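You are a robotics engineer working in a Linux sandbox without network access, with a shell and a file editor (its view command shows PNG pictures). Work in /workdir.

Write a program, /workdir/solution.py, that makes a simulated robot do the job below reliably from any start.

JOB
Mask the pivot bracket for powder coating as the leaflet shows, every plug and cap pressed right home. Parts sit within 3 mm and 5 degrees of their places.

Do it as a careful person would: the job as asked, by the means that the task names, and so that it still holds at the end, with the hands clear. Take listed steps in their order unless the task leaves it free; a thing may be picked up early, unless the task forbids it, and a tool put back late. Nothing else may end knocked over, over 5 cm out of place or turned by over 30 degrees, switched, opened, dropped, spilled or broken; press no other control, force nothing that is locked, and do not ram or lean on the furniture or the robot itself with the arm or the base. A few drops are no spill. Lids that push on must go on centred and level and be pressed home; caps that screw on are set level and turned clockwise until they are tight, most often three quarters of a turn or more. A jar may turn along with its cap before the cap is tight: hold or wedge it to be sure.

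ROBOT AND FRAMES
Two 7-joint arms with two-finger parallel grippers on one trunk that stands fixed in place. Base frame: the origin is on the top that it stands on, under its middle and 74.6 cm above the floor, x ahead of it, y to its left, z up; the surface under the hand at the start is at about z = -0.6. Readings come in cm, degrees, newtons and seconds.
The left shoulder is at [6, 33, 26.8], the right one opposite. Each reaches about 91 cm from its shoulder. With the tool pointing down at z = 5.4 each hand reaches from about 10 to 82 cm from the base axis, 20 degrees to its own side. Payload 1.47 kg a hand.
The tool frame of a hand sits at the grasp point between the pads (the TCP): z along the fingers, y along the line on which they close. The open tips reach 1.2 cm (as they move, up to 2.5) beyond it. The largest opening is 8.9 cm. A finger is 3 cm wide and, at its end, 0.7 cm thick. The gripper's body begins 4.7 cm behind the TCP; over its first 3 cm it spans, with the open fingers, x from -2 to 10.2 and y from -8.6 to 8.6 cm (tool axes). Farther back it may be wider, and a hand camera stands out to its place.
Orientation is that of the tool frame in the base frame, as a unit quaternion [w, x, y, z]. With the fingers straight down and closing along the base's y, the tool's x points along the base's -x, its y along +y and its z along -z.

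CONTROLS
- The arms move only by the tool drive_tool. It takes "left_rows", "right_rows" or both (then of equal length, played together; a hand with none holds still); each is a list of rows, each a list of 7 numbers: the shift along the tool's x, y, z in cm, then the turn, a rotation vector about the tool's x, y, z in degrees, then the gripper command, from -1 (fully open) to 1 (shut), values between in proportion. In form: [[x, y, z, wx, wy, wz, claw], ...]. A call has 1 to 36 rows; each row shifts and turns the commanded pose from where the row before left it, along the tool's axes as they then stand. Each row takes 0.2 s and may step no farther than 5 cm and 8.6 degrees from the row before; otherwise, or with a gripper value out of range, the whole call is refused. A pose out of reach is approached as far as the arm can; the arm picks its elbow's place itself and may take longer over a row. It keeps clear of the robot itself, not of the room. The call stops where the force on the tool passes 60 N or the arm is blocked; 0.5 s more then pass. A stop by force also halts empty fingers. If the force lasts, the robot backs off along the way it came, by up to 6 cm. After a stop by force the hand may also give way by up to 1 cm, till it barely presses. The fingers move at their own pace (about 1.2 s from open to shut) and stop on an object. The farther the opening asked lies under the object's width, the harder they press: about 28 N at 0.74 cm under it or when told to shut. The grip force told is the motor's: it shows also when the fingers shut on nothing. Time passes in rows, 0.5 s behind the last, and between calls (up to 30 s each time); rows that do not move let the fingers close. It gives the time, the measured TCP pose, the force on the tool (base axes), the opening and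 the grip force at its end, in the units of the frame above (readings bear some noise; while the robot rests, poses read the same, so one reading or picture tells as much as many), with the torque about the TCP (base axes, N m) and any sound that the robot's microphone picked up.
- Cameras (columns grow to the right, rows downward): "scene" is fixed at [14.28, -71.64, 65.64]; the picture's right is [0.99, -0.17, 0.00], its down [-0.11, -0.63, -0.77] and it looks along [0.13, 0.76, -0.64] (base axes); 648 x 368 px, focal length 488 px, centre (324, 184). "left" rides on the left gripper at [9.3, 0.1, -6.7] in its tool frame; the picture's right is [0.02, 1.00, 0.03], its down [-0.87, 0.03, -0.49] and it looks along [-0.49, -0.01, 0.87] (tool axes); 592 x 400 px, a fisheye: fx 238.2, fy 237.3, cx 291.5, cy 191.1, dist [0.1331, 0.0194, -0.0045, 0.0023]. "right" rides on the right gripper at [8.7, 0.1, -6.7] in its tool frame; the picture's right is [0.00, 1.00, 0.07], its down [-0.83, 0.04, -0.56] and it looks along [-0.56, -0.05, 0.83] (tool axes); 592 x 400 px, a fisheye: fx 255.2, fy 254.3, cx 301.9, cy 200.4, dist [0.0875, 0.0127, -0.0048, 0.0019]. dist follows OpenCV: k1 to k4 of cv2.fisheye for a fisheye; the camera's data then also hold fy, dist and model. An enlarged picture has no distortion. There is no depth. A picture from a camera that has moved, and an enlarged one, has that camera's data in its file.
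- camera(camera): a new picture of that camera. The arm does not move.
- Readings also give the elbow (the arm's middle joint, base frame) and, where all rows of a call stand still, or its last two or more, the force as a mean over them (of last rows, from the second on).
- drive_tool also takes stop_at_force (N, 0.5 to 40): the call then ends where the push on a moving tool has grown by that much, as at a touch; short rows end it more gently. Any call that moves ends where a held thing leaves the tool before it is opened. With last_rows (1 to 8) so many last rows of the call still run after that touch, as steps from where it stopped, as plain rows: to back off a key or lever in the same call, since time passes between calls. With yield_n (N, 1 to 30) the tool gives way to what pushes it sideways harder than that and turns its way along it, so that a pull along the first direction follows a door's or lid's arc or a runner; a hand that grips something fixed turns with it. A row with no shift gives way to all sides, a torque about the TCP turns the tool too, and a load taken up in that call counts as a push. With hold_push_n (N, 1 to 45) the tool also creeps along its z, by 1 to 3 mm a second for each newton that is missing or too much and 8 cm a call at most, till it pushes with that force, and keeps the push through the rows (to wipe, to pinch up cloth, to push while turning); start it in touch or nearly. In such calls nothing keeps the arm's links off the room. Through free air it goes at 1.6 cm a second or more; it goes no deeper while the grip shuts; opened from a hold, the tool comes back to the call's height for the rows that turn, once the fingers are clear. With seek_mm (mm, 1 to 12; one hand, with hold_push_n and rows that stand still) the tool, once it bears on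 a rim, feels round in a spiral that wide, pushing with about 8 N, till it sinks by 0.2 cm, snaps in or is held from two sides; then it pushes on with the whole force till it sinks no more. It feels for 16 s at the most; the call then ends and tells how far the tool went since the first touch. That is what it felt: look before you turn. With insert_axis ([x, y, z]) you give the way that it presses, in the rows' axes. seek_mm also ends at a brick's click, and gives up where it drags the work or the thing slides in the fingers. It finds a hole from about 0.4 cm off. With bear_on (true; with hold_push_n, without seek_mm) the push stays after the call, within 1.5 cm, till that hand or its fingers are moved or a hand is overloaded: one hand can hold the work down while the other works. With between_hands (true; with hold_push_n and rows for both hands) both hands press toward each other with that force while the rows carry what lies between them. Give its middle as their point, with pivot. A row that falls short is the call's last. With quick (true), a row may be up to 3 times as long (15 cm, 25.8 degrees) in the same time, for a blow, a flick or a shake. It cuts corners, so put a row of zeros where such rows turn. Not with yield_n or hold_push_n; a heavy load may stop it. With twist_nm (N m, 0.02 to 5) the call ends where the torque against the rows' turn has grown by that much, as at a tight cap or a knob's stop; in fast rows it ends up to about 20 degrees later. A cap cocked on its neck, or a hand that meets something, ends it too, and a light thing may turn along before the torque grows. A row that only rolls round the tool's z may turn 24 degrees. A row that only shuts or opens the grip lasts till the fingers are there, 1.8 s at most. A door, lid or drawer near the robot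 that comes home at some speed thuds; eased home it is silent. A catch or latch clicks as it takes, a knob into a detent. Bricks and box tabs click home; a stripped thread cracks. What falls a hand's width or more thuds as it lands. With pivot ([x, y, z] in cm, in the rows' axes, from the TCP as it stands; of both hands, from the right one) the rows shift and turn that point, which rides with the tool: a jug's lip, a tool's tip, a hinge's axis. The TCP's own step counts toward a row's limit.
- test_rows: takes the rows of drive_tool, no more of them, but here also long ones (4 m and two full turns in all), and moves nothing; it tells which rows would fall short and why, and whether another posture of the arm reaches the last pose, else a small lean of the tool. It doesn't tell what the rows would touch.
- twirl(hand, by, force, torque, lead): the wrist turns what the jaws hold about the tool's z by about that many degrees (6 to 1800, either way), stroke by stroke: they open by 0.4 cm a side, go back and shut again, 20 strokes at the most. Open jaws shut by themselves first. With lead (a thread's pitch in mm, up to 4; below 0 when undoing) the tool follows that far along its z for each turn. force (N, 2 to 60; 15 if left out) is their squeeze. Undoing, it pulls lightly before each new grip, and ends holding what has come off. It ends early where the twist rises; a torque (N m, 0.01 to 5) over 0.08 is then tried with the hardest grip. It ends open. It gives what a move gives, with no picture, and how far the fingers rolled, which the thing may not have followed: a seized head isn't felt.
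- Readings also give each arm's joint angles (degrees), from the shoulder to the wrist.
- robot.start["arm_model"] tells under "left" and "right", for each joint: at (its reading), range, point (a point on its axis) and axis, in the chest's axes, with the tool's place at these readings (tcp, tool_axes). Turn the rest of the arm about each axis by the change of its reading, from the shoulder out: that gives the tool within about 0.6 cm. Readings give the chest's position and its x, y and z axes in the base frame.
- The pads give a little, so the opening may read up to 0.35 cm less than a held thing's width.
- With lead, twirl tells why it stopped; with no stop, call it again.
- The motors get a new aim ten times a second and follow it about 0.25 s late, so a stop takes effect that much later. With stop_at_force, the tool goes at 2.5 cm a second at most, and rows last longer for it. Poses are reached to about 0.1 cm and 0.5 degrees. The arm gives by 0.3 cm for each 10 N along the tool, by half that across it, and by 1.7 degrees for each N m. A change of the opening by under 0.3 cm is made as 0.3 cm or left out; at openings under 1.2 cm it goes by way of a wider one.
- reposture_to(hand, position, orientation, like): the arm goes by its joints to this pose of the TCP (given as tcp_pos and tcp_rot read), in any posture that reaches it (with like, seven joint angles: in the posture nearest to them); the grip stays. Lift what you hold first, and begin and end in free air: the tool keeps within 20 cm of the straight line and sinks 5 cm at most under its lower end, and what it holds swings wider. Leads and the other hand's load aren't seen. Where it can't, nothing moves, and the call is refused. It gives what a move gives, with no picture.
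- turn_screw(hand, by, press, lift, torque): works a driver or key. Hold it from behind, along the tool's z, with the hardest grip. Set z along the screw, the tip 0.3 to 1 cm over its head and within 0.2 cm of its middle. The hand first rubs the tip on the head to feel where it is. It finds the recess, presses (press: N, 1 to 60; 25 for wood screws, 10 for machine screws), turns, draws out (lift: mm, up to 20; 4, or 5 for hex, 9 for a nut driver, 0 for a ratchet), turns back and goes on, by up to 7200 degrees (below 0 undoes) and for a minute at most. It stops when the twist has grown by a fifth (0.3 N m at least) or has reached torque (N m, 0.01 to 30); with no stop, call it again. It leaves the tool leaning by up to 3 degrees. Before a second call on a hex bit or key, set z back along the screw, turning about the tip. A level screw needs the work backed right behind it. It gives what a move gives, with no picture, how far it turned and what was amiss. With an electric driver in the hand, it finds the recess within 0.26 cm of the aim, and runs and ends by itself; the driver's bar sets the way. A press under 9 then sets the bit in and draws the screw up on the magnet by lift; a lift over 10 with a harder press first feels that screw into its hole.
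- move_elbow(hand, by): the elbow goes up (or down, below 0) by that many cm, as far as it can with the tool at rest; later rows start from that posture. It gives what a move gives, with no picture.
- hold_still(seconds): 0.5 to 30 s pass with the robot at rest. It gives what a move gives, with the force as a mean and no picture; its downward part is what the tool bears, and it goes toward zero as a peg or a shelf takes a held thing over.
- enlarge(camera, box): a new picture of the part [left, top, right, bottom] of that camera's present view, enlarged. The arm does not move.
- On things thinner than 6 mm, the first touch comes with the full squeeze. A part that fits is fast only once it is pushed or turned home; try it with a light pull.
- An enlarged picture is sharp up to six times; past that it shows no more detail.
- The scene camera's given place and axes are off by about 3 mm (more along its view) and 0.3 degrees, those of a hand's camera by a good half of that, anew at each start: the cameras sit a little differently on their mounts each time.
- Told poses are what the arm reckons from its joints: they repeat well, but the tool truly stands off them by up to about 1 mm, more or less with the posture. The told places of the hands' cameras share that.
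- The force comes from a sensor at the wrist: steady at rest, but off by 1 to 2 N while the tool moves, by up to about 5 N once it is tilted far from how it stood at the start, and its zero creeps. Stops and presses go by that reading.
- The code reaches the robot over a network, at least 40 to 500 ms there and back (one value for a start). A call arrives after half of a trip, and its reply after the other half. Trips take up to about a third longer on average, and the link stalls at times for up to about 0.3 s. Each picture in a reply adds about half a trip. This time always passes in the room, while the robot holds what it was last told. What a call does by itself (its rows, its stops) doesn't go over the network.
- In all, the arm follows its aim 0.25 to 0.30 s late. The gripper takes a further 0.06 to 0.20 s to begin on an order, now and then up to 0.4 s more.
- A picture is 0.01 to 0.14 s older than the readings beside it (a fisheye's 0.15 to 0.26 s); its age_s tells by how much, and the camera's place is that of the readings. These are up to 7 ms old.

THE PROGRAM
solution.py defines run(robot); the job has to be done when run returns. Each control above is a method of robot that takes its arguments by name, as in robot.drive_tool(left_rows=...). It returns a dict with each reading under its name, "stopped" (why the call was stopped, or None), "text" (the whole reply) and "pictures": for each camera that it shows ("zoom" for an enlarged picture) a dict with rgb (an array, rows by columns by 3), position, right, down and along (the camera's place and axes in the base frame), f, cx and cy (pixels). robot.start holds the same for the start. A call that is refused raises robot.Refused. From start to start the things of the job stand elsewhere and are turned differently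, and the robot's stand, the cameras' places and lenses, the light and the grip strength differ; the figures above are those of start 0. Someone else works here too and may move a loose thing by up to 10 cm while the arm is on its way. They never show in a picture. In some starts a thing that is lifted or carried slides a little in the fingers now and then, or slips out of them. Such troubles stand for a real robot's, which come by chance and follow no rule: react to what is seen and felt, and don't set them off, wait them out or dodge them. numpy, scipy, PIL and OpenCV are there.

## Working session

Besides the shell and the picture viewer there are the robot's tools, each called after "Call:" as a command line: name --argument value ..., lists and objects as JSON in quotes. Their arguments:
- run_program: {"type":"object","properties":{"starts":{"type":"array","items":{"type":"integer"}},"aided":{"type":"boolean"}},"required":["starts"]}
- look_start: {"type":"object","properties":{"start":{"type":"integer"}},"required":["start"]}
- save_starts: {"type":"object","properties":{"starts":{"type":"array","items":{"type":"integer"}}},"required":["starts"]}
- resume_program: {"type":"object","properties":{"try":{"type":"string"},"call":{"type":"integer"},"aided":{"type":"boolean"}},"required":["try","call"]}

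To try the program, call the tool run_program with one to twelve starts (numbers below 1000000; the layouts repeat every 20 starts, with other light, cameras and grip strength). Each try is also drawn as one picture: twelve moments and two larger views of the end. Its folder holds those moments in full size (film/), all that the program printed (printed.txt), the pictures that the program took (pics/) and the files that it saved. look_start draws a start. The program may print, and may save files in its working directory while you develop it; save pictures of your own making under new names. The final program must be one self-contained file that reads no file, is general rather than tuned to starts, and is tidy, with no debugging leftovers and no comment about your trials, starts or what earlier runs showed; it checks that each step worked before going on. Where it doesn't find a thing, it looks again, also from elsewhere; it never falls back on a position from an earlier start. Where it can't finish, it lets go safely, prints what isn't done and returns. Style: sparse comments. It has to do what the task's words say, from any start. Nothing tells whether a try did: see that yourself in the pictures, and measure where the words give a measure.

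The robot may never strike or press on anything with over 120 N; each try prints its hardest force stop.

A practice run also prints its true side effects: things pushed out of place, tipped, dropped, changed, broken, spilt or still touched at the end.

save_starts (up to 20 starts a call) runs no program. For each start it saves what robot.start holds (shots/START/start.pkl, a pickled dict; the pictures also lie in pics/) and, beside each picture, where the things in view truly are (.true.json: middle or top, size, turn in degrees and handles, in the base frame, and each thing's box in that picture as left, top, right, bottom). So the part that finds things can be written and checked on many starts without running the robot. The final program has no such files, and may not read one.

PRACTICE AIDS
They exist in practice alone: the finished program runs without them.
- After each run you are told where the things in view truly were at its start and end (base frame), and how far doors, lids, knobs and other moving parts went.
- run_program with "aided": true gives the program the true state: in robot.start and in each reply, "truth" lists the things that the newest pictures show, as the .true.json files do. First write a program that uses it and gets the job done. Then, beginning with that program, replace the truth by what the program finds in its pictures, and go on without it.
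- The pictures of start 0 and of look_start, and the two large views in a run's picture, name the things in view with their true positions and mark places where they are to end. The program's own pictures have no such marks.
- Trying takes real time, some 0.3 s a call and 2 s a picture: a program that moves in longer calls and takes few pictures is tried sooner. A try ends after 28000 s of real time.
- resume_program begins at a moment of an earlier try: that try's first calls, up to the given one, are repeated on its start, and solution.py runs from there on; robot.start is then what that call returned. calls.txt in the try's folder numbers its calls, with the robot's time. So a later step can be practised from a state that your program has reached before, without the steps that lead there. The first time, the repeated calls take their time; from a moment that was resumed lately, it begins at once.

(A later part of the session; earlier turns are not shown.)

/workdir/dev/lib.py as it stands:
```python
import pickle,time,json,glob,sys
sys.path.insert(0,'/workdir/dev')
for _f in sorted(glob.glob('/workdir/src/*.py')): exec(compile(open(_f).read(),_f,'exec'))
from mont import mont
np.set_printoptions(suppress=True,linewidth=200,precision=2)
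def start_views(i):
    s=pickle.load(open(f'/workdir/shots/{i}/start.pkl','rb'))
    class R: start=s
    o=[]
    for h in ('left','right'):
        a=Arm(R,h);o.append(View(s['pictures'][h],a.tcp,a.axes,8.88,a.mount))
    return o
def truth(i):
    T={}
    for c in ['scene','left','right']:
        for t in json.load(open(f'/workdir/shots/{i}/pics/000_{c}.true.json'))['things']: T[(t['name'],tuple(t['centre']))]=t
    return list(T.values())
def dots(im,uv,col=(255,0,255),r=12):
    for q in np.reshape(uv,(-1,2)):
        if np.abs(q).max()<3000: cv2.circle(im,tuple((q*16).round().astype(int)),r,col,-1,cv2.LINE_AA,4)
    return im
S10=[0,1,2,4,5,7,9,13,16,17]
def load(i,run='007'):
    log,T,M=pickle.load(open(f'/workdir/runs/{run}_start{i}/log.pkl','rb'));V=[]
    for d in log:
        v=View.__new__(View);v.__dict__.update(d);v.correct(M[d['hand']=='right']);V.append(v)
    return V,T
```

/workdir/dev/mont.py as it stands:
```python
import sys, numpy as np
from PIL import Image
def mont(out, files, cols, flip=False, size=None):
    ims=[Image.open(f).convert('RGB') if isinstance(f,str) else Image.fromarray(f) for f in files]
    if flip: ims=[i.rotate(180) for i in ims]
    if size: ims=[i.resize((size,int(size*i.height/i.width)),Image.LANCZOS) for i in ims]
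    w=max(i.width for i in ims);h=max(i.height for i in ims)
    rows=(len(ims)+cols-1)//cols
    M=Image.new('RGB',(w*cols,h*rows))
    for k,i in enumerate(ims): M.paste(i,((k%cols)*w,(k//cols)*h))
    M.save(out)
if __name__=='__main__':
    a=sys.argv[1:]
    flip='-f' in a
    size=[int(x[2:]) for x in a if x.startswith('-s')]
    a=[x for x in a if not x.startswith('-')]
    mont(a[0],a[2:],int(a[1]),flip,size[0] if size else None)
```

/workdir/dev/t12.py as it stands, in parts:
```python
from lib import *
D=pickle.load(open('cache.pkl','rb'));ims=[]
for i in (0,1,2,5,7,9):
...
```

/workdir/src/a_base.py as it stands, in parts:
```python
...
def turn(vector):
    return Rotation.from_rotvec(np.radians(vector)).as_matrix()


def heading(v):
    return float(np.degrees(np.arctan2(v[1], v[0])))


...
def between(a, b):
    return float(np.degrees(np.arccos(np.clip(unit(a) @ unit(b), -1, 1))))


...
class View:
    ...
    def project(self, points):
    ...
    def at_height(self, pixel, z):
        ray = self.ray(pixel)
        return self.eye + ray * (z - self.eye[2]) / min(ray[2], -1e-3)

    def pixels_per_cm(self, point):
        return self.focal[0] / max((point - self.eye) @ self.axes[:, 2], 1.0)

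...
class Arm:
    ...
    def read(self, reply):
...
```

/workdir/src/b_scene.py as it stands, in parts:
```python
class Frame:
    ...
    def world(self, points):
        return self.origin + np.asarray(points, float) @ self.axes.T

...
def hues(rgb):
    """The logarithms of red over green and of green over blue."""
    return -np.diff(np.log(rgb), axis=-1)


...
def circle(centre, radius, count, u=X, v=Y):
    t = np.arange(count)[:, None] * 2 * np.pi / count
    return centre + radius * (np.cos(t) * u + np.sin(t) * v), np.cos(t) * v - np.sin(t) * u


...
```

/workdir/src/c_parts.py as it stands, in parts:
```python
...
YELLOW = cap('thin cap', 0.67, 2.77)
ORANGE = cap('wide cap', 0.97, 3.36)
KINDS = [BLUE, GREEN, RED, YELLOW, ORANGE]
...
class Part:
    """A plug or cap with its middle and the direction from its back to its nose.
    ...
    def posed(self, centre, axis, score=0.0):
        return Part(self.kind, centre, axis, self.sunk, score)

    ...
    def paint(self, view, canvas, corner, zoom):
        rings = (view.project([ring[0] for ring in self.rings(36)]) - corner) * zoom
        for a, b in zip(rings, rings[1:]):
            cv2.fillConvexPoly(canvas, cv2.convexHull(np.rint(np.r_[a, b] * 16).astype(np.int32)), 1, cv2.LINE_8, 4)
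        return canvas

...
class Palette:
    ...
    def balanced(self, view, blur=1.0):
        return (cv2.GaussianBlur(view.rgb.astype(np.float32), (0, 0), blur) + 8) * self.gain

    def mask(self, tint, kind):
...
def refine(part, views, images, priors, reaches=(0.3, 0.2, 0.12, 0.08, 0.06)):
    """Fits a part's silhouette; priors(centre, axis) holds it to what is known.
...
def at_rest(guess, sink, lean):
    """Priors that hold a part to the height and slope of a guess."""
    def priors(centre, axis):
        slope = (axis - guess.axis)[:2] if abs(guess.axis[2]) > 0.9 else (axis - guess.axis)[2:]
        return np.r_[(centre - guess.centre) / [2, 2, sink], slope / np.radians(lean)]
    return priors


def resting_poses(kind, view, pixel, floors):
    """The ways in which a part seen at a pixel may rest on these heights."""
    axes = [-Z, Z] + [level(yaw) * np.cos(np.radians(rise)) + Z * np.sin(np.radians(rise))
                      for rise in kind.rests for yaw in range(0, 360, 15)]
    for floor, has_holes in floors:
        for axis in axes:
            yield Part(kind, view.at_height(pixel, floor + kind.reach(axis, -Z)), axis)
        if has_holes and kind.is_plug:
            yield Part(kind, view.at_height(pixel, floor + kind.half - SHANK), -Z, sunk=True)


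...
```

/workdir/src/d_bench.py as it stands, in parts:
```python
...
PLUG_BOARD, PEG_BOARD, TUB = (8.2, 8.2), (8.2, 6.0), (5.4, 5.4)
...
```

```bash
    def use(self, arm):
        if arm is not self.arm:
            self.rest()
        self.arm = arm
        if self.bench:
            self.bench.bracket = self.frames.get(arm, self.bench.bracket)

    def go(self, tcp, yaw, tilt):
        route = Planner(self.arm, self.bench).route(tcp, yaw, tilt)
        if not self.arm.can(route):
            self.rest()
            route = Planner(self.arm, self.bench).route(tcp, yaw, tilt)
            if not self.arm.can(route):
                raise Miss('a pose is out of reach')
        self.arm.move(route)

    def overview(self, y, yaw):
        """A whole picture and two enlarged ones from high over a strip of the bench."""
        arm = self.arm
        arm.set_opening(WIDE_OPEN)
        arm.move(arm.route(*arm.viewpoint(np.array([32, y * arm.sign, 0]), -yaw * arm.sign, 20, 42), 30))
        return arm, arm.snapshot(), [arm.zoom(np.array([x, (y + 1) * arm.sign, 0]), 19) for x in (17, 45)]

    def calibrate_hand(self, frame):
        """Finds the bracket in this arm's own reckoning, by sight and by a touch on its wall."""
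        arm, views, middle = self.arm, [], frame.world([0, 0, 3])
        arm.set_opening(0)
        for yaw, tilt in ((20, 30), (90, 10), (160, -25), (160, 5)):
            arm.move(arm.route(*arm.viewpoint(middle, frame.yaw - arm.sign * yaw, tilt, 27), 20))
            views.append(arm.zoom(middle, 14))
        frame, _, agree = calibrate(views, frame)
        if agree < 0.5:
            raise Miss('the bracket is not seen clearly')
        top = frame.world([5.2, 0, 6 + TIP])
        arm.move(arm.route(top + 1.2 * Z, frame.yaw - arm.sign * 160, 0, 16))
        if not arm.feel(top - Z):
            raise Miss('the bracket is not where it was seen')
        self.frames[arm], arm.mount, _ = calibrate(views, frame, arm.tcp[2] - 6 - TIP)

    def find_bracket(self):
        shots = []
        for arm in self.arms:
            self.arm = arm
            self.rest()
        for arm in self.arms:
            self.use(arm)
            shots += [self.overview(35, 100), self.overview(10, 110)]
            frame, score = search_bracket([whole for _, whole, _ in shots])
            if score < 0.6:
                shots.append(self.overview(-4, 140))
                frame, score = search_bracket([whole for _, whole, _ in shots])
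            self.calibrate_hand(frame)
            self.palettes[arm] = Palette([tile for owner, _, tiles in shots if owner is arm for tile in tiles])
        self.bench = Bench(self.frames[self.arm], [np.array([0.0, 0, -1])] + [a.shoulder * [1, 1, 0] - Z for a in self.arms])
        self.take_stock(shots)

    def take_stock(self, shots):
        bench = self.bench
        for arm, whole, tiles in shots:
            for view in [whole] + tiles:
                view.correct(arm.mount)
        wholes, palettes = [s[1] for s in shots], [self.palettes[s[0]] for s in shots]
        bench.find_furniture(wholes)
        bench.find_board(PLUG_BOARD, wholes, palettes, [(8, 60), (-56, 56), (0, 81)])
        bench.find_board(PEG_BOARD, wholes, palettes, [(8, 60), (-56, 56), (0, 171)])
        seen = [part for arm, _, tiles in shots for tile in tiles for part in find_parts(tile, self.palettes[arm], bench)]
        bench.parts = []
        self.note(seen, 1.3)

    def survey(self, round_):
        """Looks over the whole bench, from other sides each round."""
        shots = []
        for arm in sorted(self.arms, key=lambda a: a is not self.arm):
            self.use(arm)
            shots += [self.overview(y, yaw) for y, yaw in (((40, 100), (10, 110)), ((42, -40), (20, 60), (-4, 140)))[round_ % 2]]
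        self.take_stock(shots)

    def note(self, parts, apart):
        """Adds parts to the loose ones, unless they are known already."""
        bench = self.bench
        for part in sorted(parts, key=lambda p: -p.score):
            known = bench.parts + [seat.part(bench.bracket) for seat in bench.seats if seat.filled]
            if all(np.linalg.norm((part.centre - other.centre)[:2]) > apart for other in known):
                bench.parts.append(part)

    def look_closely(self, spot):
        """Places the parts and boards round a spot from two viewpoints."""
        arm, bench, palette = self.arm, self.bench, self.palettes[self.arm]
        arm.set_opening(3)
        hand, views = Hand(0, 3), []
        for _ in range(2):
            planner, poses = Planner(arm, bench), []
            for aside in range(-150, 151, 30):
                for tilt in (25, 10, -5, -20, 50):
                    yaw = arm.bearing(spot) + aside
                    sight = tool_axes(yaw, tilt - 25)[:, 2]
                    if not views or between(sight, spot - views[0].eye) > 22:
                        cost = abs(yaw - arm.yaw) / 90 + abs(aside * arm.sign + 60) / 200 + abs(tilt - 15) / 25 - 0.5 * (tilt == 25)
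                        poses.append((cost, arm.viewpoint(spot, yaw, tilt, 25)))
            pose = next((p for _, p in sorted(poses, key=lambda p: p[0])
                         if hand.risk(bench, p[0][None], tool_axes(*p[1:]))[0] == 0 and planner.reaches(*p)), None)
            if pose is None:
                raise Miss('there is no viewpoint')
            self.go(*pose)
            views.append(arm.zoom(spot, 12))
        for half, frame in list(bench.boards.items()):
            (x, y, _), yaw = frame.origin, frame.yaw
            if (np.abs(frame.local(spot)[:2]) - half).max() < 3:
                if not bench.find_board(half, views, [palette] * 2, [(x - 1.5, x + 1.5), (y - 1.5, y + 1.5), (yaw - 9, yaw + 9)]):
                    bench.find_board(half, views + [arm.snapshot()], [palette] * 3, [(x - 12, x + 12), (y - 12, y + 12), (0, 171)])
        found, images = [], {}
        for view in views:
            for part in find_parts(view, palette, bench):
                if any(np.linalg.norm(view.project(part.centre) - view.project(p.centre)) < 0.6 * view.pixels_per_cm(p.centre) for p in found):
                    continue
                if all(v.shows(part.centre) for v in views):
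                    if part.kind not in images:
                        images[part.kind] = [palette.strength(v, part.kind) for v in views]
                    part = settle_pose(part.options, views, images[part.kind])
                else:
                    part.score = 0.41
                if part.score > 0.4:
                    found.append(part)
        bench.parts = [p for p in bench.parts if not all(v.shows(p.centre + 2 * np.r_[np.eye(3), -np.eye(3)]).all() for v in views)
                       and np.linalg.norm(p.centre - spot) > 3
                       and all(np.linalg.norm((p.centre - q.centre)[:2]) > 1.2 for q in found)]
        self.note(found, 1.0)

    def pick(self, part, hand, pose):
        arm, (tcp, yaw, tilt) = self.arm, pose
        arm.set_opening(hand.opening)
        self.go(tcp + 5 * Z, yaw, tilt)
        view = arm.zoom(part.centre, 3.5)
        seen = refine(part, [view], [self.palettes[arm].strength(view, part.kind)], at_rest(part, 0.01, 0.3))
        if seen.score < 0.45 or np.linalg.norm(seen.centre - part.centre) > 0.5 or between(seen.axis, part.axis) > 12:
            raise Miss('the part has moved')
        swing = 0 if part.upright else wrap(heading(seen.axis) - heading(part.axis))
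        tcp = seen.centre + turn(Z * swing) @ (tcp - part.centre)
        arm.move([(tcp + 3.8 * Z, arm.yaw + swing, tilt)])
        if arm.feel(tcp + 2 * Z) or (arm.feel(tcp) and arm.tcp[2] > tcp[2] + 0.25):
            raise Miss('the fingers met something')
        held = seen.in_tool(arm.tcp, arm.axes)
        by_ends = abs(held.axis[1]) > 0.7
        arm.grip(hand.width - (0.9 if part.kind.is_plug and not by_ends else 0.45))
        if arm.squeeze < 5 or not -0.5 < arm.opening - hand.width < 0.3:
            arm.grip(hand.opening)
            raise Miss('the grip missed')
        self.held = held.posed(held.centre * [1, 0, 1], held.axis * ([1, 1, 1] if by_ends else [1, 0, 1]))
        self.bench.parts.remove(part)
        arm.shift(2.5 * Z, 0.5)

    def inspect(self, seat):
        """Sees the held part and the bracket in one picture; gives the bracket's frame and the line of sight."""
        arm, frame = self.arm, self.bench.bracket
        guess = self.held.carried(arm.tcp, arm.axes)
        view = arm.zoom(guess.nose, 6)
        sight = unit(guess.centre - view.eye)

        def priors(centre, axis):
            slide = centre - guess.centre
            return np.r_[slide / 0.3, slide @ sight / 0.02, (axis - guess.axis) @ arm.axes / np.radians([1, 0.3, 1])]

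        part = refine(guess, [view], [self.palettes[arm].strength(view, seat.kind)], priors, (0.5, 0.3, 0.2, 0.12, 0.08, 0.06))
        if arm.squeeze < 5 or part.score < 0.3:
            raise Miss('the part has slipped')
        self.held = part.in_tool(arm.tcp, arm.axes)
        shift, _ = fit_bracket([view], lambda x: Frame(frame.origin + x, frame.yaw),
                               lambda x: np.r_[x / [0.04, 0.04, 0.015]], np.zeros(3), (0.35, 0.2, 0.1, 0.07))
        return Frame(frame.origin + shift, frame.yaw), sight

    def insert(self):
        """Starts the held part on a free seat and lets go of it; gives the seat and its frame."""
        arm, bench, kind = self.arm, self.bench, self.held.kind
        seat, nudges = None, [0, 0.2, -0.2, 0.4, -0.4]
        for _ in range(9):
            if seat is None or between(arm.axes @ self.held.axis, way) > 4:
                planner = Planner(arm, bench)
                placed = planner.placing(self.held, planner.seat_goals(kind))
                if not placed:
                    break
                _, seat, (tcp, yaw, tilt) = placed
                way = seat.part(bench.bracket).axis
                self.go(tcp - (HOVER + seat.entry) * way, yaw, tilt)
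            frame, sight = self.inspect(seat)
            if between(arm.axes @ self.held.axis, way) > 4:
                continue
            hover, bias = (arm.aim, arm.yaw, arm.tilt), arm.force
            blind = unit(np.cross(arm.axes[:, 1], way))
            goal = seat.part(frame, seat.entry).nose - arm.axes @ self.held.nose + nudges.pop(0) * blind
            snapped = arm.push(goal, way, ENTRY_FORCE, bias)
            if (goal - arm.tcp) @ way < (0.3 if kind.is_plug else 0.5):
                home = goal + (seat.stroke - seat.entry) * way
                hand = Hand(2 * kind.radius, 2 * kind.radius + 0.7)
                if kind.is_plug and not snapped and np.isfinite(hand.risk(bench, home[None], arm.axes, seat)[0]):
                    snapped = arm.push(arm.tcp + way * ((home - arm.tcp) @ way + 0.25), way, HOME_FORCE - 4, bias)
                arm.relax()
                arm.grip(hand.opening)
                self.held, seat.filled = None, True
                arm.shift(-0.3 * way, 0.5)
                return seat, frame, snapped
            arm.relax()
            arm.move([hover], 0.5)
            if not nudges:
                seat.misses += 1
                break
        raise Miss('the part does not go on')

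    def seated(self, seat, frame):
        """The part that is seen on a seat from where the hand is, if any."""
        view = self.arm.zoom(seat.part(frame).centre, 4)
        image, fits = self.palettes[self.arm].strength(view, seat.kind), []
        for depth in np.arange(seat.stroke, 0, -0.5):
            guess = seat.part(frame, depth)
            guess = Part(seat.kind, guess.centre, guess.axis, sunk=seat.kind.is_plug)
            mouth = seat.part(frame, 0).nose

            def priors(centre, axis):
                return np.r_[np.cross(centre - mouth, axis) / 0.03, (axis - guess.axis) / np.radians(3), centre - guess.centre]

            fits.append(refine(guess, [view], [image], priors))
        part = max(fits, key=lambda p: p.score)
        return part if part.score > 0.4 and between(part.axis, guess.axis) < 25 else None

    def press(self, seat, frame, snapped):
        """Presses a started part home with the shut fingers and feels how far it stands out."""
        arm, bench = self.arm, self.bench
        home = seat.part(frame)
        way, hand = home.axis, Hand(0, 0)
        if home.upright:
            goal = home.at(0) + TIP * Z
            yaws = sorted(arm.bearing(goal) + np.arange(-150, 151, 15), key=lambda yaw: abs(wrap(yaw - frame.yaw + arm.sign * 130)))
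            yaw = min(yaws, key=lambda yaw: hand.risk(bench, goal[None], tool_axes(yaw, 0), seat)[0])
        else:
            goal, yaw = home.at(0) + 1.2 * Z - PAD * way, frame.yaw + 180
        start = goal - (seat.stroke + 0.3) * way
        self.go(start + (2 if home.upright else 4) * Z, yaw, 0)
        part = self.seated(seat, frame)
        if part is None and not snapped:
            seat.filled = False
            raise Miss('the part is not on its seat')
        arm.grip(0)
        arm.move([(start, arm.yaw, 0)], 1)
        bias = arm.force
        if not arm.feel(goal + 0.4 * way):
            seat.filled = False
            raise Miss('the part is not on its seat')
        if not snapped or (goal - arm.tcp) @ way > 0.25:
            snapped = arm.push(goal + 0.5 * way, way, HOME_FORCE, bias)
        arm.push(goal + 0.5 * way, way, 12, bias)
        arm.relax()
        proud = (goal - arm.tcp) @ way
        arm.move([(start, arm.yaw, 0)], 1)
        seat.pressed = abs(proud) < (0.3 if snapped else 0.15)
        if not seat.pressed:
            seat.misses += 1
            raise Miss('the part stands %.1f mm proud' % (10 * proud))

    def lay_down(self):
        arm = self.arm
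        planner = Planner(arm, self.bench)
        placed = planner.placing(self.held, planner.free_goals(self.held.carried(arm.tcp, arm.axes)))
        if not placed:
            raise Miss('there is no room to lay the part down')
        tcp, yaw, tilt = placed[2]
        self.go(tcp + 1.5 * Z, yaw, tilt)
        arm.feel(tcp - 0.1 * Z)
        arm.grip(arm.opening + 1.2)
        self.bench.parts.append(self.held.carried(arm.tcp, arm.axes))
        self.held = None
        arm.shift(4 * Z, 1)

    def trouble_at(self, spot, arm=None):
        return sum(np.linalg.norm(spot - where) < 2.5 and arm in (None, who) for where, who in self.troubles)

    def fit_one(self, rough):
        """Takes the part seen at about this place to its seat, or else to a better place."""
        bench, kind, spot = self.bench, rough.kind, rough.centre
        self.use(min(self.arms, key=lambda a: np.linalg.norm(spot - a.shoulder) - 8 * (a is self.arm) + 25 * self.trouble_at(spot, a)))
        self.troubles.append((spot, self.arm))
        self.look_closely(spot)
        near = [p for p in bench.parts if p.kind is kind and np.linalg.norm(p.centre - spot) < 6]
        if not near:
            raise Miss('the part is no longer there')
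        part = min(near, key=lambda p: np.linalg.norm(p.centre - spot))
        planner = Planner(self.arm, bench)
        direct = planner.plan(part, planner.seat_goals(kind), 12)
        detour = None
        if not direct or direct[0] > 6:
            detour = planner.plan(part, planner.free_goals(part), direct[0] - 3 if direct else 14)
        if not (direct or detour):
            raise Miss('the part cannot be taken from here')
        self.pick(part, *(detour or direct)[1:])
        if detour:
            self.lay_down()
        else:
            self.press(*self.insert())

    def recover(self):
        """Takes the load off the hand, lifts it and lays down what it still holds."""
        arm = self.arm
        arm.relax()
        arm.follow([(arm.aim + 4 * Z, arm.yaw, arm.tilt)], 1)
        if self.held and (arm.squeeze < 5 or arm.opening < 0.5):
            self.bench.parts.append(self.held.posed(np.append(arm.tcp[:2], self.bench.table + 1), X))
            self.held = None
        if self.held:
            self.lay_down()

    def fit_all(self, kind):
        bench, surveys = self.bench, 0
        seats = [seat for seat in bench.seats if seat.kind is kind]
        for _ in range(6 + 4 * len(seats)):
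            started = [seat for seat in seats if seat.filled and not seat.pressed and seat.misses < 3]
            loose = [part for part in bench.parts if part.kind is kind and self.trouble_at(part.centre) < 5]
            try:
                if started:
                    self.press(started[0], bench.bracket, False)
                elif all(seat.filled for seat in seats) or (not loose and surveys > 3):
                    return
                elif loose:
                    self.fit_one(min(loose, key=lambda p: self.trouble_at(p.centre) - 0.5 * p.upright - p.centre[0] / 200))
                else:
                    surveys += 1
                    self.survey(surveys - 1)
            except Miss:
                self.recover()


def run(robot):
    job = Job(robot)
    job.find_bracket()
    for kind in KINDS:
        job.fit_all(kind)
    job.rest()
    for seat in job.bench.seats:
        if not seat.pressed:
            print('Not done: a %s has no %s pressed home.' % (seat.name, seat.kind.name))
E
cat > dev/exp.py <<'E'


import pickle,time,traceback,functools
np.set_printoptions(suppress=True,linewidth=250,precision=2)
_run=run
def run(robot):
    F=open('out.txt','w');G={'t':0,'job':None,'truth':{}}
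    def P(*a): print('%4.0f'%G['t'],*a,file=F,flush=True)
    def fmt(x):
        if isinstance(x,Part): return f"<{x.kind.name} {x.centre} tilt {between(x.axis,-Z):.0f} h {heading(x.axis):.0f} s{x.score:.2f}>"
        if isinstance(x,Seat): return f"<{x.name} {x.local.centre[:2]}>"
        if isinstance(x,Frame): return f"<F {x.origin} {x.yaw:.1f}>"
        if isinstance(x,Hand): return f"<H {x.width:.1f} {x.opening:.1f}>"
        if isinstance(x,Kind): return x.name
        if isinstance(x,(tuple,list)): return '('+' '.join(fmt(y) for y in x)+')'
        if isinstance(x,float): return '%.2f'%x
        return str(x)
    def tr(c,kind):
        T=[t for t in G.get('last',[]) if t['name']==kind.name.replace(' ',' masking ')]
        if not T: return ''
        t=min(T,key=lambda t:np.linalg.norm(t['centre']-c));return f"true-est {t['centre']-c} tilt {t['tilt']}"
    def hook(cls,name,after=None,before=None):
        f=getattr(cls,name)
        def g(self,*a,**k):
            if cls is Job: G['job']=self
            b=before(self,*a) if before else None;t0=time.process_time()
            try: r=f(self,*a,**k)
            except Miss as e:
                if not hasattr(e,'told'): e.told=1;P('MISS in',name,':',e,'|',self.arm.tcp,self.arm.yaw,self.arm.tilt,self.arm.joints,self.arm.opening,self.arm.squeeze,[f.name for f in traceback.extract_tb(e.__traceback__) if f.name!='g'])
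                raise
            if after: after(self,r,b,time.process_time()-t0,*a)
            return r
        setattr(cls,name,g)
    def rd(self,r,b,dt,reply):
        G['t']=reply['clock'];G['last']=reply.get('truth',[])
        h=[l for l in reply['text'].split('\n') if l.startswith('heard')]
        st=reply.get('stopped')
        if h or (st and 'as was asked' not in st): P('   !',h,(st or '')[:90],'F',self.force)
        if 'trace' in G: G['trace'].append((self.tcp,self.force))
    hook(Arm,'read',rd)
    def pb(self,*a): G['trace']=[]
    def pa(self,r,b,dt,goal,way,force,bias):
        T=G.pop('trace');flat=np.eye(3)-np.outer(way,way)
        if T: P('  push',force,r,' '.join('%.2f/%.0f'%((goal-p)@way,-(f-bias)@way) for p,f in T if -(f-bias)@way>1.5 or p is T[-1][0]),'lat',(flat@(self.tcp-goal))@self.axes,'%.0fN'%np.linalg.norm(flat@(self.force-bias)))
    hook(Arm,'push',pa,pb)
    hook(Job,'calibrate_hand',lambda s,r,b,dt,f:P('cal',fmt(s.frames[s.arm]),s.arm.mount))
    hook(Job,'take_stock',lambda s,r,b,dt,f:P('stock',fmt(list(s.bench.boards.values())),fmt(s.bench.leaflet),fmt(s.bench.tub),[sum(p.kind is k for p in s.bench.parts) for k in KINDS],'%.0fs'%dt))
    hook(Job,'look_closely',lambda s,r,b,dt,spot:P(' looked',s.arm.side,[sum(p.kind is k for p in s.bench.parts) for k in KINDS],'%.0fs'%dt))
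    hook(Planner,'plan',lambda s,r,b,dt,part,goals,bound:P(' plan','seat' if goals and goals[0][2] else 'free',fmt(part),tr(part.centre,part.kind),'->',fmt(r),'%.0fs'%dt))
    hook(Job,'pick',lambda s,r,b,dt,*a:P(' picked',s.held.centre,'lean %.0f'%lean_of(s.held),'w',s.arm.opening,s.arm.squeeze,tr(s.held.carried(s.arm.tcp,s.arm.axes).centre,s.held.kind)))
    hook(Job,'inspect',lambda s,r,b,dt,seat:P(' inspect',fmt(seat),'yaw %.0f tilt %.0f'%(s.arm.yaw,s.arm.tilt),'dheld',s.held.centre-b.centre,'dlean %.1f s%.2f'%(lean_of(s.held)-lean_of(b),s.held.score),'dframe',(r[0].origin-s.bench.bracket.origin)@s.arm.axes,'w',s.arm.opening,s.arm.squeeze,tr(s.held.carried(s.arm.tcp,s.arm.axes).centre,s.held.kind)),lambda s,seat:s.held)
    hook(Job,'seated',lambda s,r,b,dt,seat,f:P(' seated',r and f"{(r.centre-seat.part(f).centre)@f.axes} {between(r.axis,seat.part(f).axis):.0f} s{r.score:.2f}",tr(seat.part(f).centre,seat.kind)))
    hook(Job,'press',lambda s,r,b,dt,seat,f,sn:P(' PRESSED',fmt(seat),tr(seat.part(f).centre,seat.kind)))
    hook(Job,'lay_down',lambda s,r,b,dt:P(' laid',fmt(s.bench.parts[-1])))
    hook(Job,'insert');hook(Job,'go');hook(Job,'rest');hook(Job,'survey',None,lambda s,n:P('SURVEY',n))
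    hook(Job,'fit_one',None,lambda s,p:P('FIT',fmt(p)))
    try: _run(robot)
    finally:
        j=G['job']
        if j and j.bench: P('END',sum(s.pressed for s in j.bench.seats),fmt(list(j.frames.values())),'cpu %.0f'%time.process_time())
E
sed -i 's/circle(port, 0.75, 24/circle(port, 0.8, 24/' src/b_scene.py; cat src/*.py dev/exp.py > solution.py; python3 -c "import ast;ast.parse(open('solution.py').read())"; python3 -m pyflakes solution.py 2>&1 | head
```

```text
python3.13: No module named pyflakes
```

Call:
run_program --starts '[4]' --aided true

```text
start 4: the program crashed; ended at 83 s after 56 calls; force stops 0; side effects: none; picture: runs/013_start4/film.png
truly, at the start (base frame, cm): medium masking plug middle [26.9, 12.2, 2.1], turned 5.0 degrees; medium masking plug middle [27.3, 6.7, 2.1], turned 157.0 degrees; large masking plug middle [35.9, 30.5, 1.5], turned -144.0 degrees; small masking plug middle [21.0, 17.2, 2.1], turned -145.0 degrees; small masking plug middle [21.4, 11.8, 2.1], turned 66.0 degrees; small masking plug middle [21.8, 6.3, 2.1], turned 80.0 degrees; small masking plug middle [15.5, 16.8, 2.1], turned -60.0 degrees; small masking plug middle [15.9, 11.4, 2.1], turned -175.0 degrees; thin masking cap middle [28.6, -41.7, 3.0], turned -31.0 degrees; thin masking cap middle [42.6, -42.6, 0.5], turned -147.0 degrees; thin masking cap middle [24.8, -41.2, 3.0], turned -176.0 degrees; thin masking cap middle [20.7, -48.2, 3.0], turned -46.0 degrees; wide masking cap middle [27.9, -37.5, 3.3], turned -39.0 degrees; wide masking cap middle [22.6, -37.4, 3.3], turned 9.0 degrees; leaflet middle [60.9, -21.6, 13.1], turned -94.0 degrees; plug board middle [21.4, 11.8, 0.8], turned -86.0 degrees
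truly, at the end (base frame, cm): medium masking plug middle [26.9, 12.2, 2.1], turned 5.0 degrees; medium masking plug middle [27.3, 6.7, 2.1], turned 157.0 degrees; large masking plug middle [35.9, 30.5, 1.5], turned -144.0 degrees; small masking plug middle [21.0, 17.2, 2.1], turned -145.0 degrees; small masking plug middle [21.4, 11.8, 2.1], turned 66.0 degrees; small masking plug middle [21.8, 6.3, 2.1], turned 80.0 degrees; small masking plug middle [15.5, 16.8, 2.1], turned -60.0 degrees; small masking plug middle [15.9, 11.4, 2.1], turned -175.0 degrees; thin masking cap middle [28.6, -41.7, 3.0], turned -31.0 degrees; thin masking cap middle [42.6, -42.6, 0.5], turned -147.0 degrees; thin masking cap middle [24.8, -41.2, 3.0], turned -176.0 degrees; thin masking cap middle [20.7, -48.2, 3.0], turned -46.0 degrees; wide masking cap middle [27.9, -37.5, 3.3], turned -39.0 degrees; wide masking cap middle [22.6, -37.4, 3.3], turned 9.0 degrees; plug board middle [21.4, 11.8, 0.8], turned -86.0 degrees; peg board middle [25.9, -42.5, 1.3], turned -101.0 degrees
Traceback (most recent call last):
  File "solution.py", line 1595, in run
    try: _run(robot)
         ~~~~^^^^^^^
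  File "solution.py", line 1534, in run
    job.fit_all(kind)
    ~~~~~~~~~~~^^^^^^
  File "solution.py", line 1522, in fit_all
    self.fit_one(min(loose, key=lambda p: self.trouble_at(p.centre) - 0.5 * p.upright - p.centre[0] / 200))
    ~~~~~~~~~~~~^^^^^^^^^^^^^^^^^^^^^^^^^^^^^^^^^^^^^^^^^^^^^^^^^^^^^^^^^^^^^^^^^^^^^^^^^^^^^^^^^^^^^^^^^^^
  File "solution.py", line 1565, in g
    try: r=f(self,*a,**k)
           ~^^^^^^^^^^^^^
  File "solution.py", line 1481, in fit_one
    self.look_closely(spot)
    ~~~~~~~~~~~~~~~~~^^^^^^
  File "solution.py", line 1565, in g
    try: r=f(self,*a,**k)
           ~^^^^^^^^^^^^^
  File "solution.py", line 1320, in look_closely
    part = settle_pose(part.options, views, images[part.kind])
           ^^^^^^^^^^^
NameError: name 'settle_pose' is not defined
```

```bash
cd /workdir && cut -c1-260 runs/013_start4/out.txt | head -120
```

```text
  31 cal <F [ 36.21 -11.04   2.28] 2.4> [-0.01  0.09  0.08 -0.23  0.06  0.15]
  64 cal <F [ 36.16 -10.96   2.25] 2.3> [-0.09 -0.03 -0.15 -0.08 -0.09  0.02]
  64 stock (<F [21.5  11.78 -0.15] 3.9> <F [ 25.91 -42.31  -0.15] 259.3>) <F [ 51.49 -20.78  -0.15] -4.0> <F [64.06 38.34 -0.15] -13.8> [2, 1, 5, 3, 0] 11s
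  64 FIT <medium plug [27.46  6.81  2.15] tilt 0 h 146 s0.88>
  83 END 0 (<F [ 36.21 -11.04   2.28] 2.4> <F [ 36.16 -10.96   2.25] 2.3>) cpu 22
```

```bash
cd /workdir && python3 - <<'E'
p='src/c_parts.py';s=open(p).read()
s=s.replace('''def resting_poses(''','''def settle_pose(options, views, images):
    """The pose that fits two views best, put exactly at rest where it is nearly so."""
    fits = [refine(option, views, images, at_rest(option, 0.5, 2)) for option in options]
    fit = max(fits, key=lambda p: p.score - 0.04 * (p.axis[2] > 0.9))
    alike = [o for o in options if o.sunk == fit.sunk and abs(o.centre[2] - fit.centre[2]) < 0.5 and between(o.axis, fit.axis) < 10]
    if not alike:
        return fit
    rest = min(alike, key=lambda o: abs(o.centre[2] - fit.centre[2]))
    centre = np.mean([v.at_height(v.project(fit.centre), rest.centre[2]) for v in views], 0)
    axis = Z * np.sign(rest.axis[2]) if rest.upright else turn(Z * (heading(fit.axis) - heading(rest.axis))) @ rest.axis
    return fit.posed(centre, axis, fit.score)


def resting_poses(''')
open(p,'w').write(s)
E
cd dev && cat > t13.py <<'E'
from lib import *
D=pickle.load(open('cache.pkl','rb'))
NAME={k.name.replace(' ',' masking '):k for k in KINDS}
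ims=[]
for i in S10:
    V,T,b,P=D[i];f=b.boards[PEG_BOARD];pal=P['right']
    im=np.full((300,300,3),255,np.uint8)
    for v in [v for v in V if v.tag=='wide' and v.hand=='right'][:2]:
        t=hues(pal.balanced(v));allm=np.zeros(t.shape[:2],np.uint8);M={}
        for tt in T:
            if 'cap' in tt['name']:
                k=NAME[tt['name']];c=v.project(np.array(tt['centre'])).astype(int);pc=v.pixels_per_cm(np.array(tt['centre']))
                if tt['tilt']==0: m=Part(k,tt['centre'],-Z).paint(v,np.zeros_like(allm),0,1);allm|=cv2.dilate(m,np.ones((15,15),np.uint8));m=cv2.erode(m,np.ones((11,11),np.uint8))
                else: m=cv2.circle(np.zeros_like(allm),tuple(map(int,c)),int(pc*.45),1,-1);cv2.circle(allm,tuple(map(int,c)),int(pc*2.2),1,-1)
                M[k]=M.get(k,0)|m
        w=cv2.fillConvexPoly(np.zeros_like(allm),v.project(f.world([(7.6,5.4,1.8),(-7.6,5.4,1.8),(-7.6,-5.4,1.8),(7.6,-5.4,1.8)])).astype(np.int32),1)*(1-allm)
        for m,col in ((w,(90,90,90)),(M[YELLOW],(200,180,0)),(M[ORANGE],(255,0,0))):
            q=np.clip((t[m>0][::3]*[200,130]+[50,20]).astype(int),0,299);im[299-q[:,1],q[:,0]]=col
    g=np.stack(np.meshgrid((np.arange(300)-50)/200,(299-np.arange(300)-20)/130),-1)
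    for k in (YELLOW,ORANGE):
        m=pal.mask(g,k).astype(np.uint8);im[(cv2.dilate(m,np.ones((2,2),np.uint8))-m)>0]=(0,0,255)
    cv2.putText(im,str(i),(5,20),0,0.7,(0,0,0));ims.append(im)
mont('a.png',ims,5)
E
python3 t13.py
```

```text
(no output)
```

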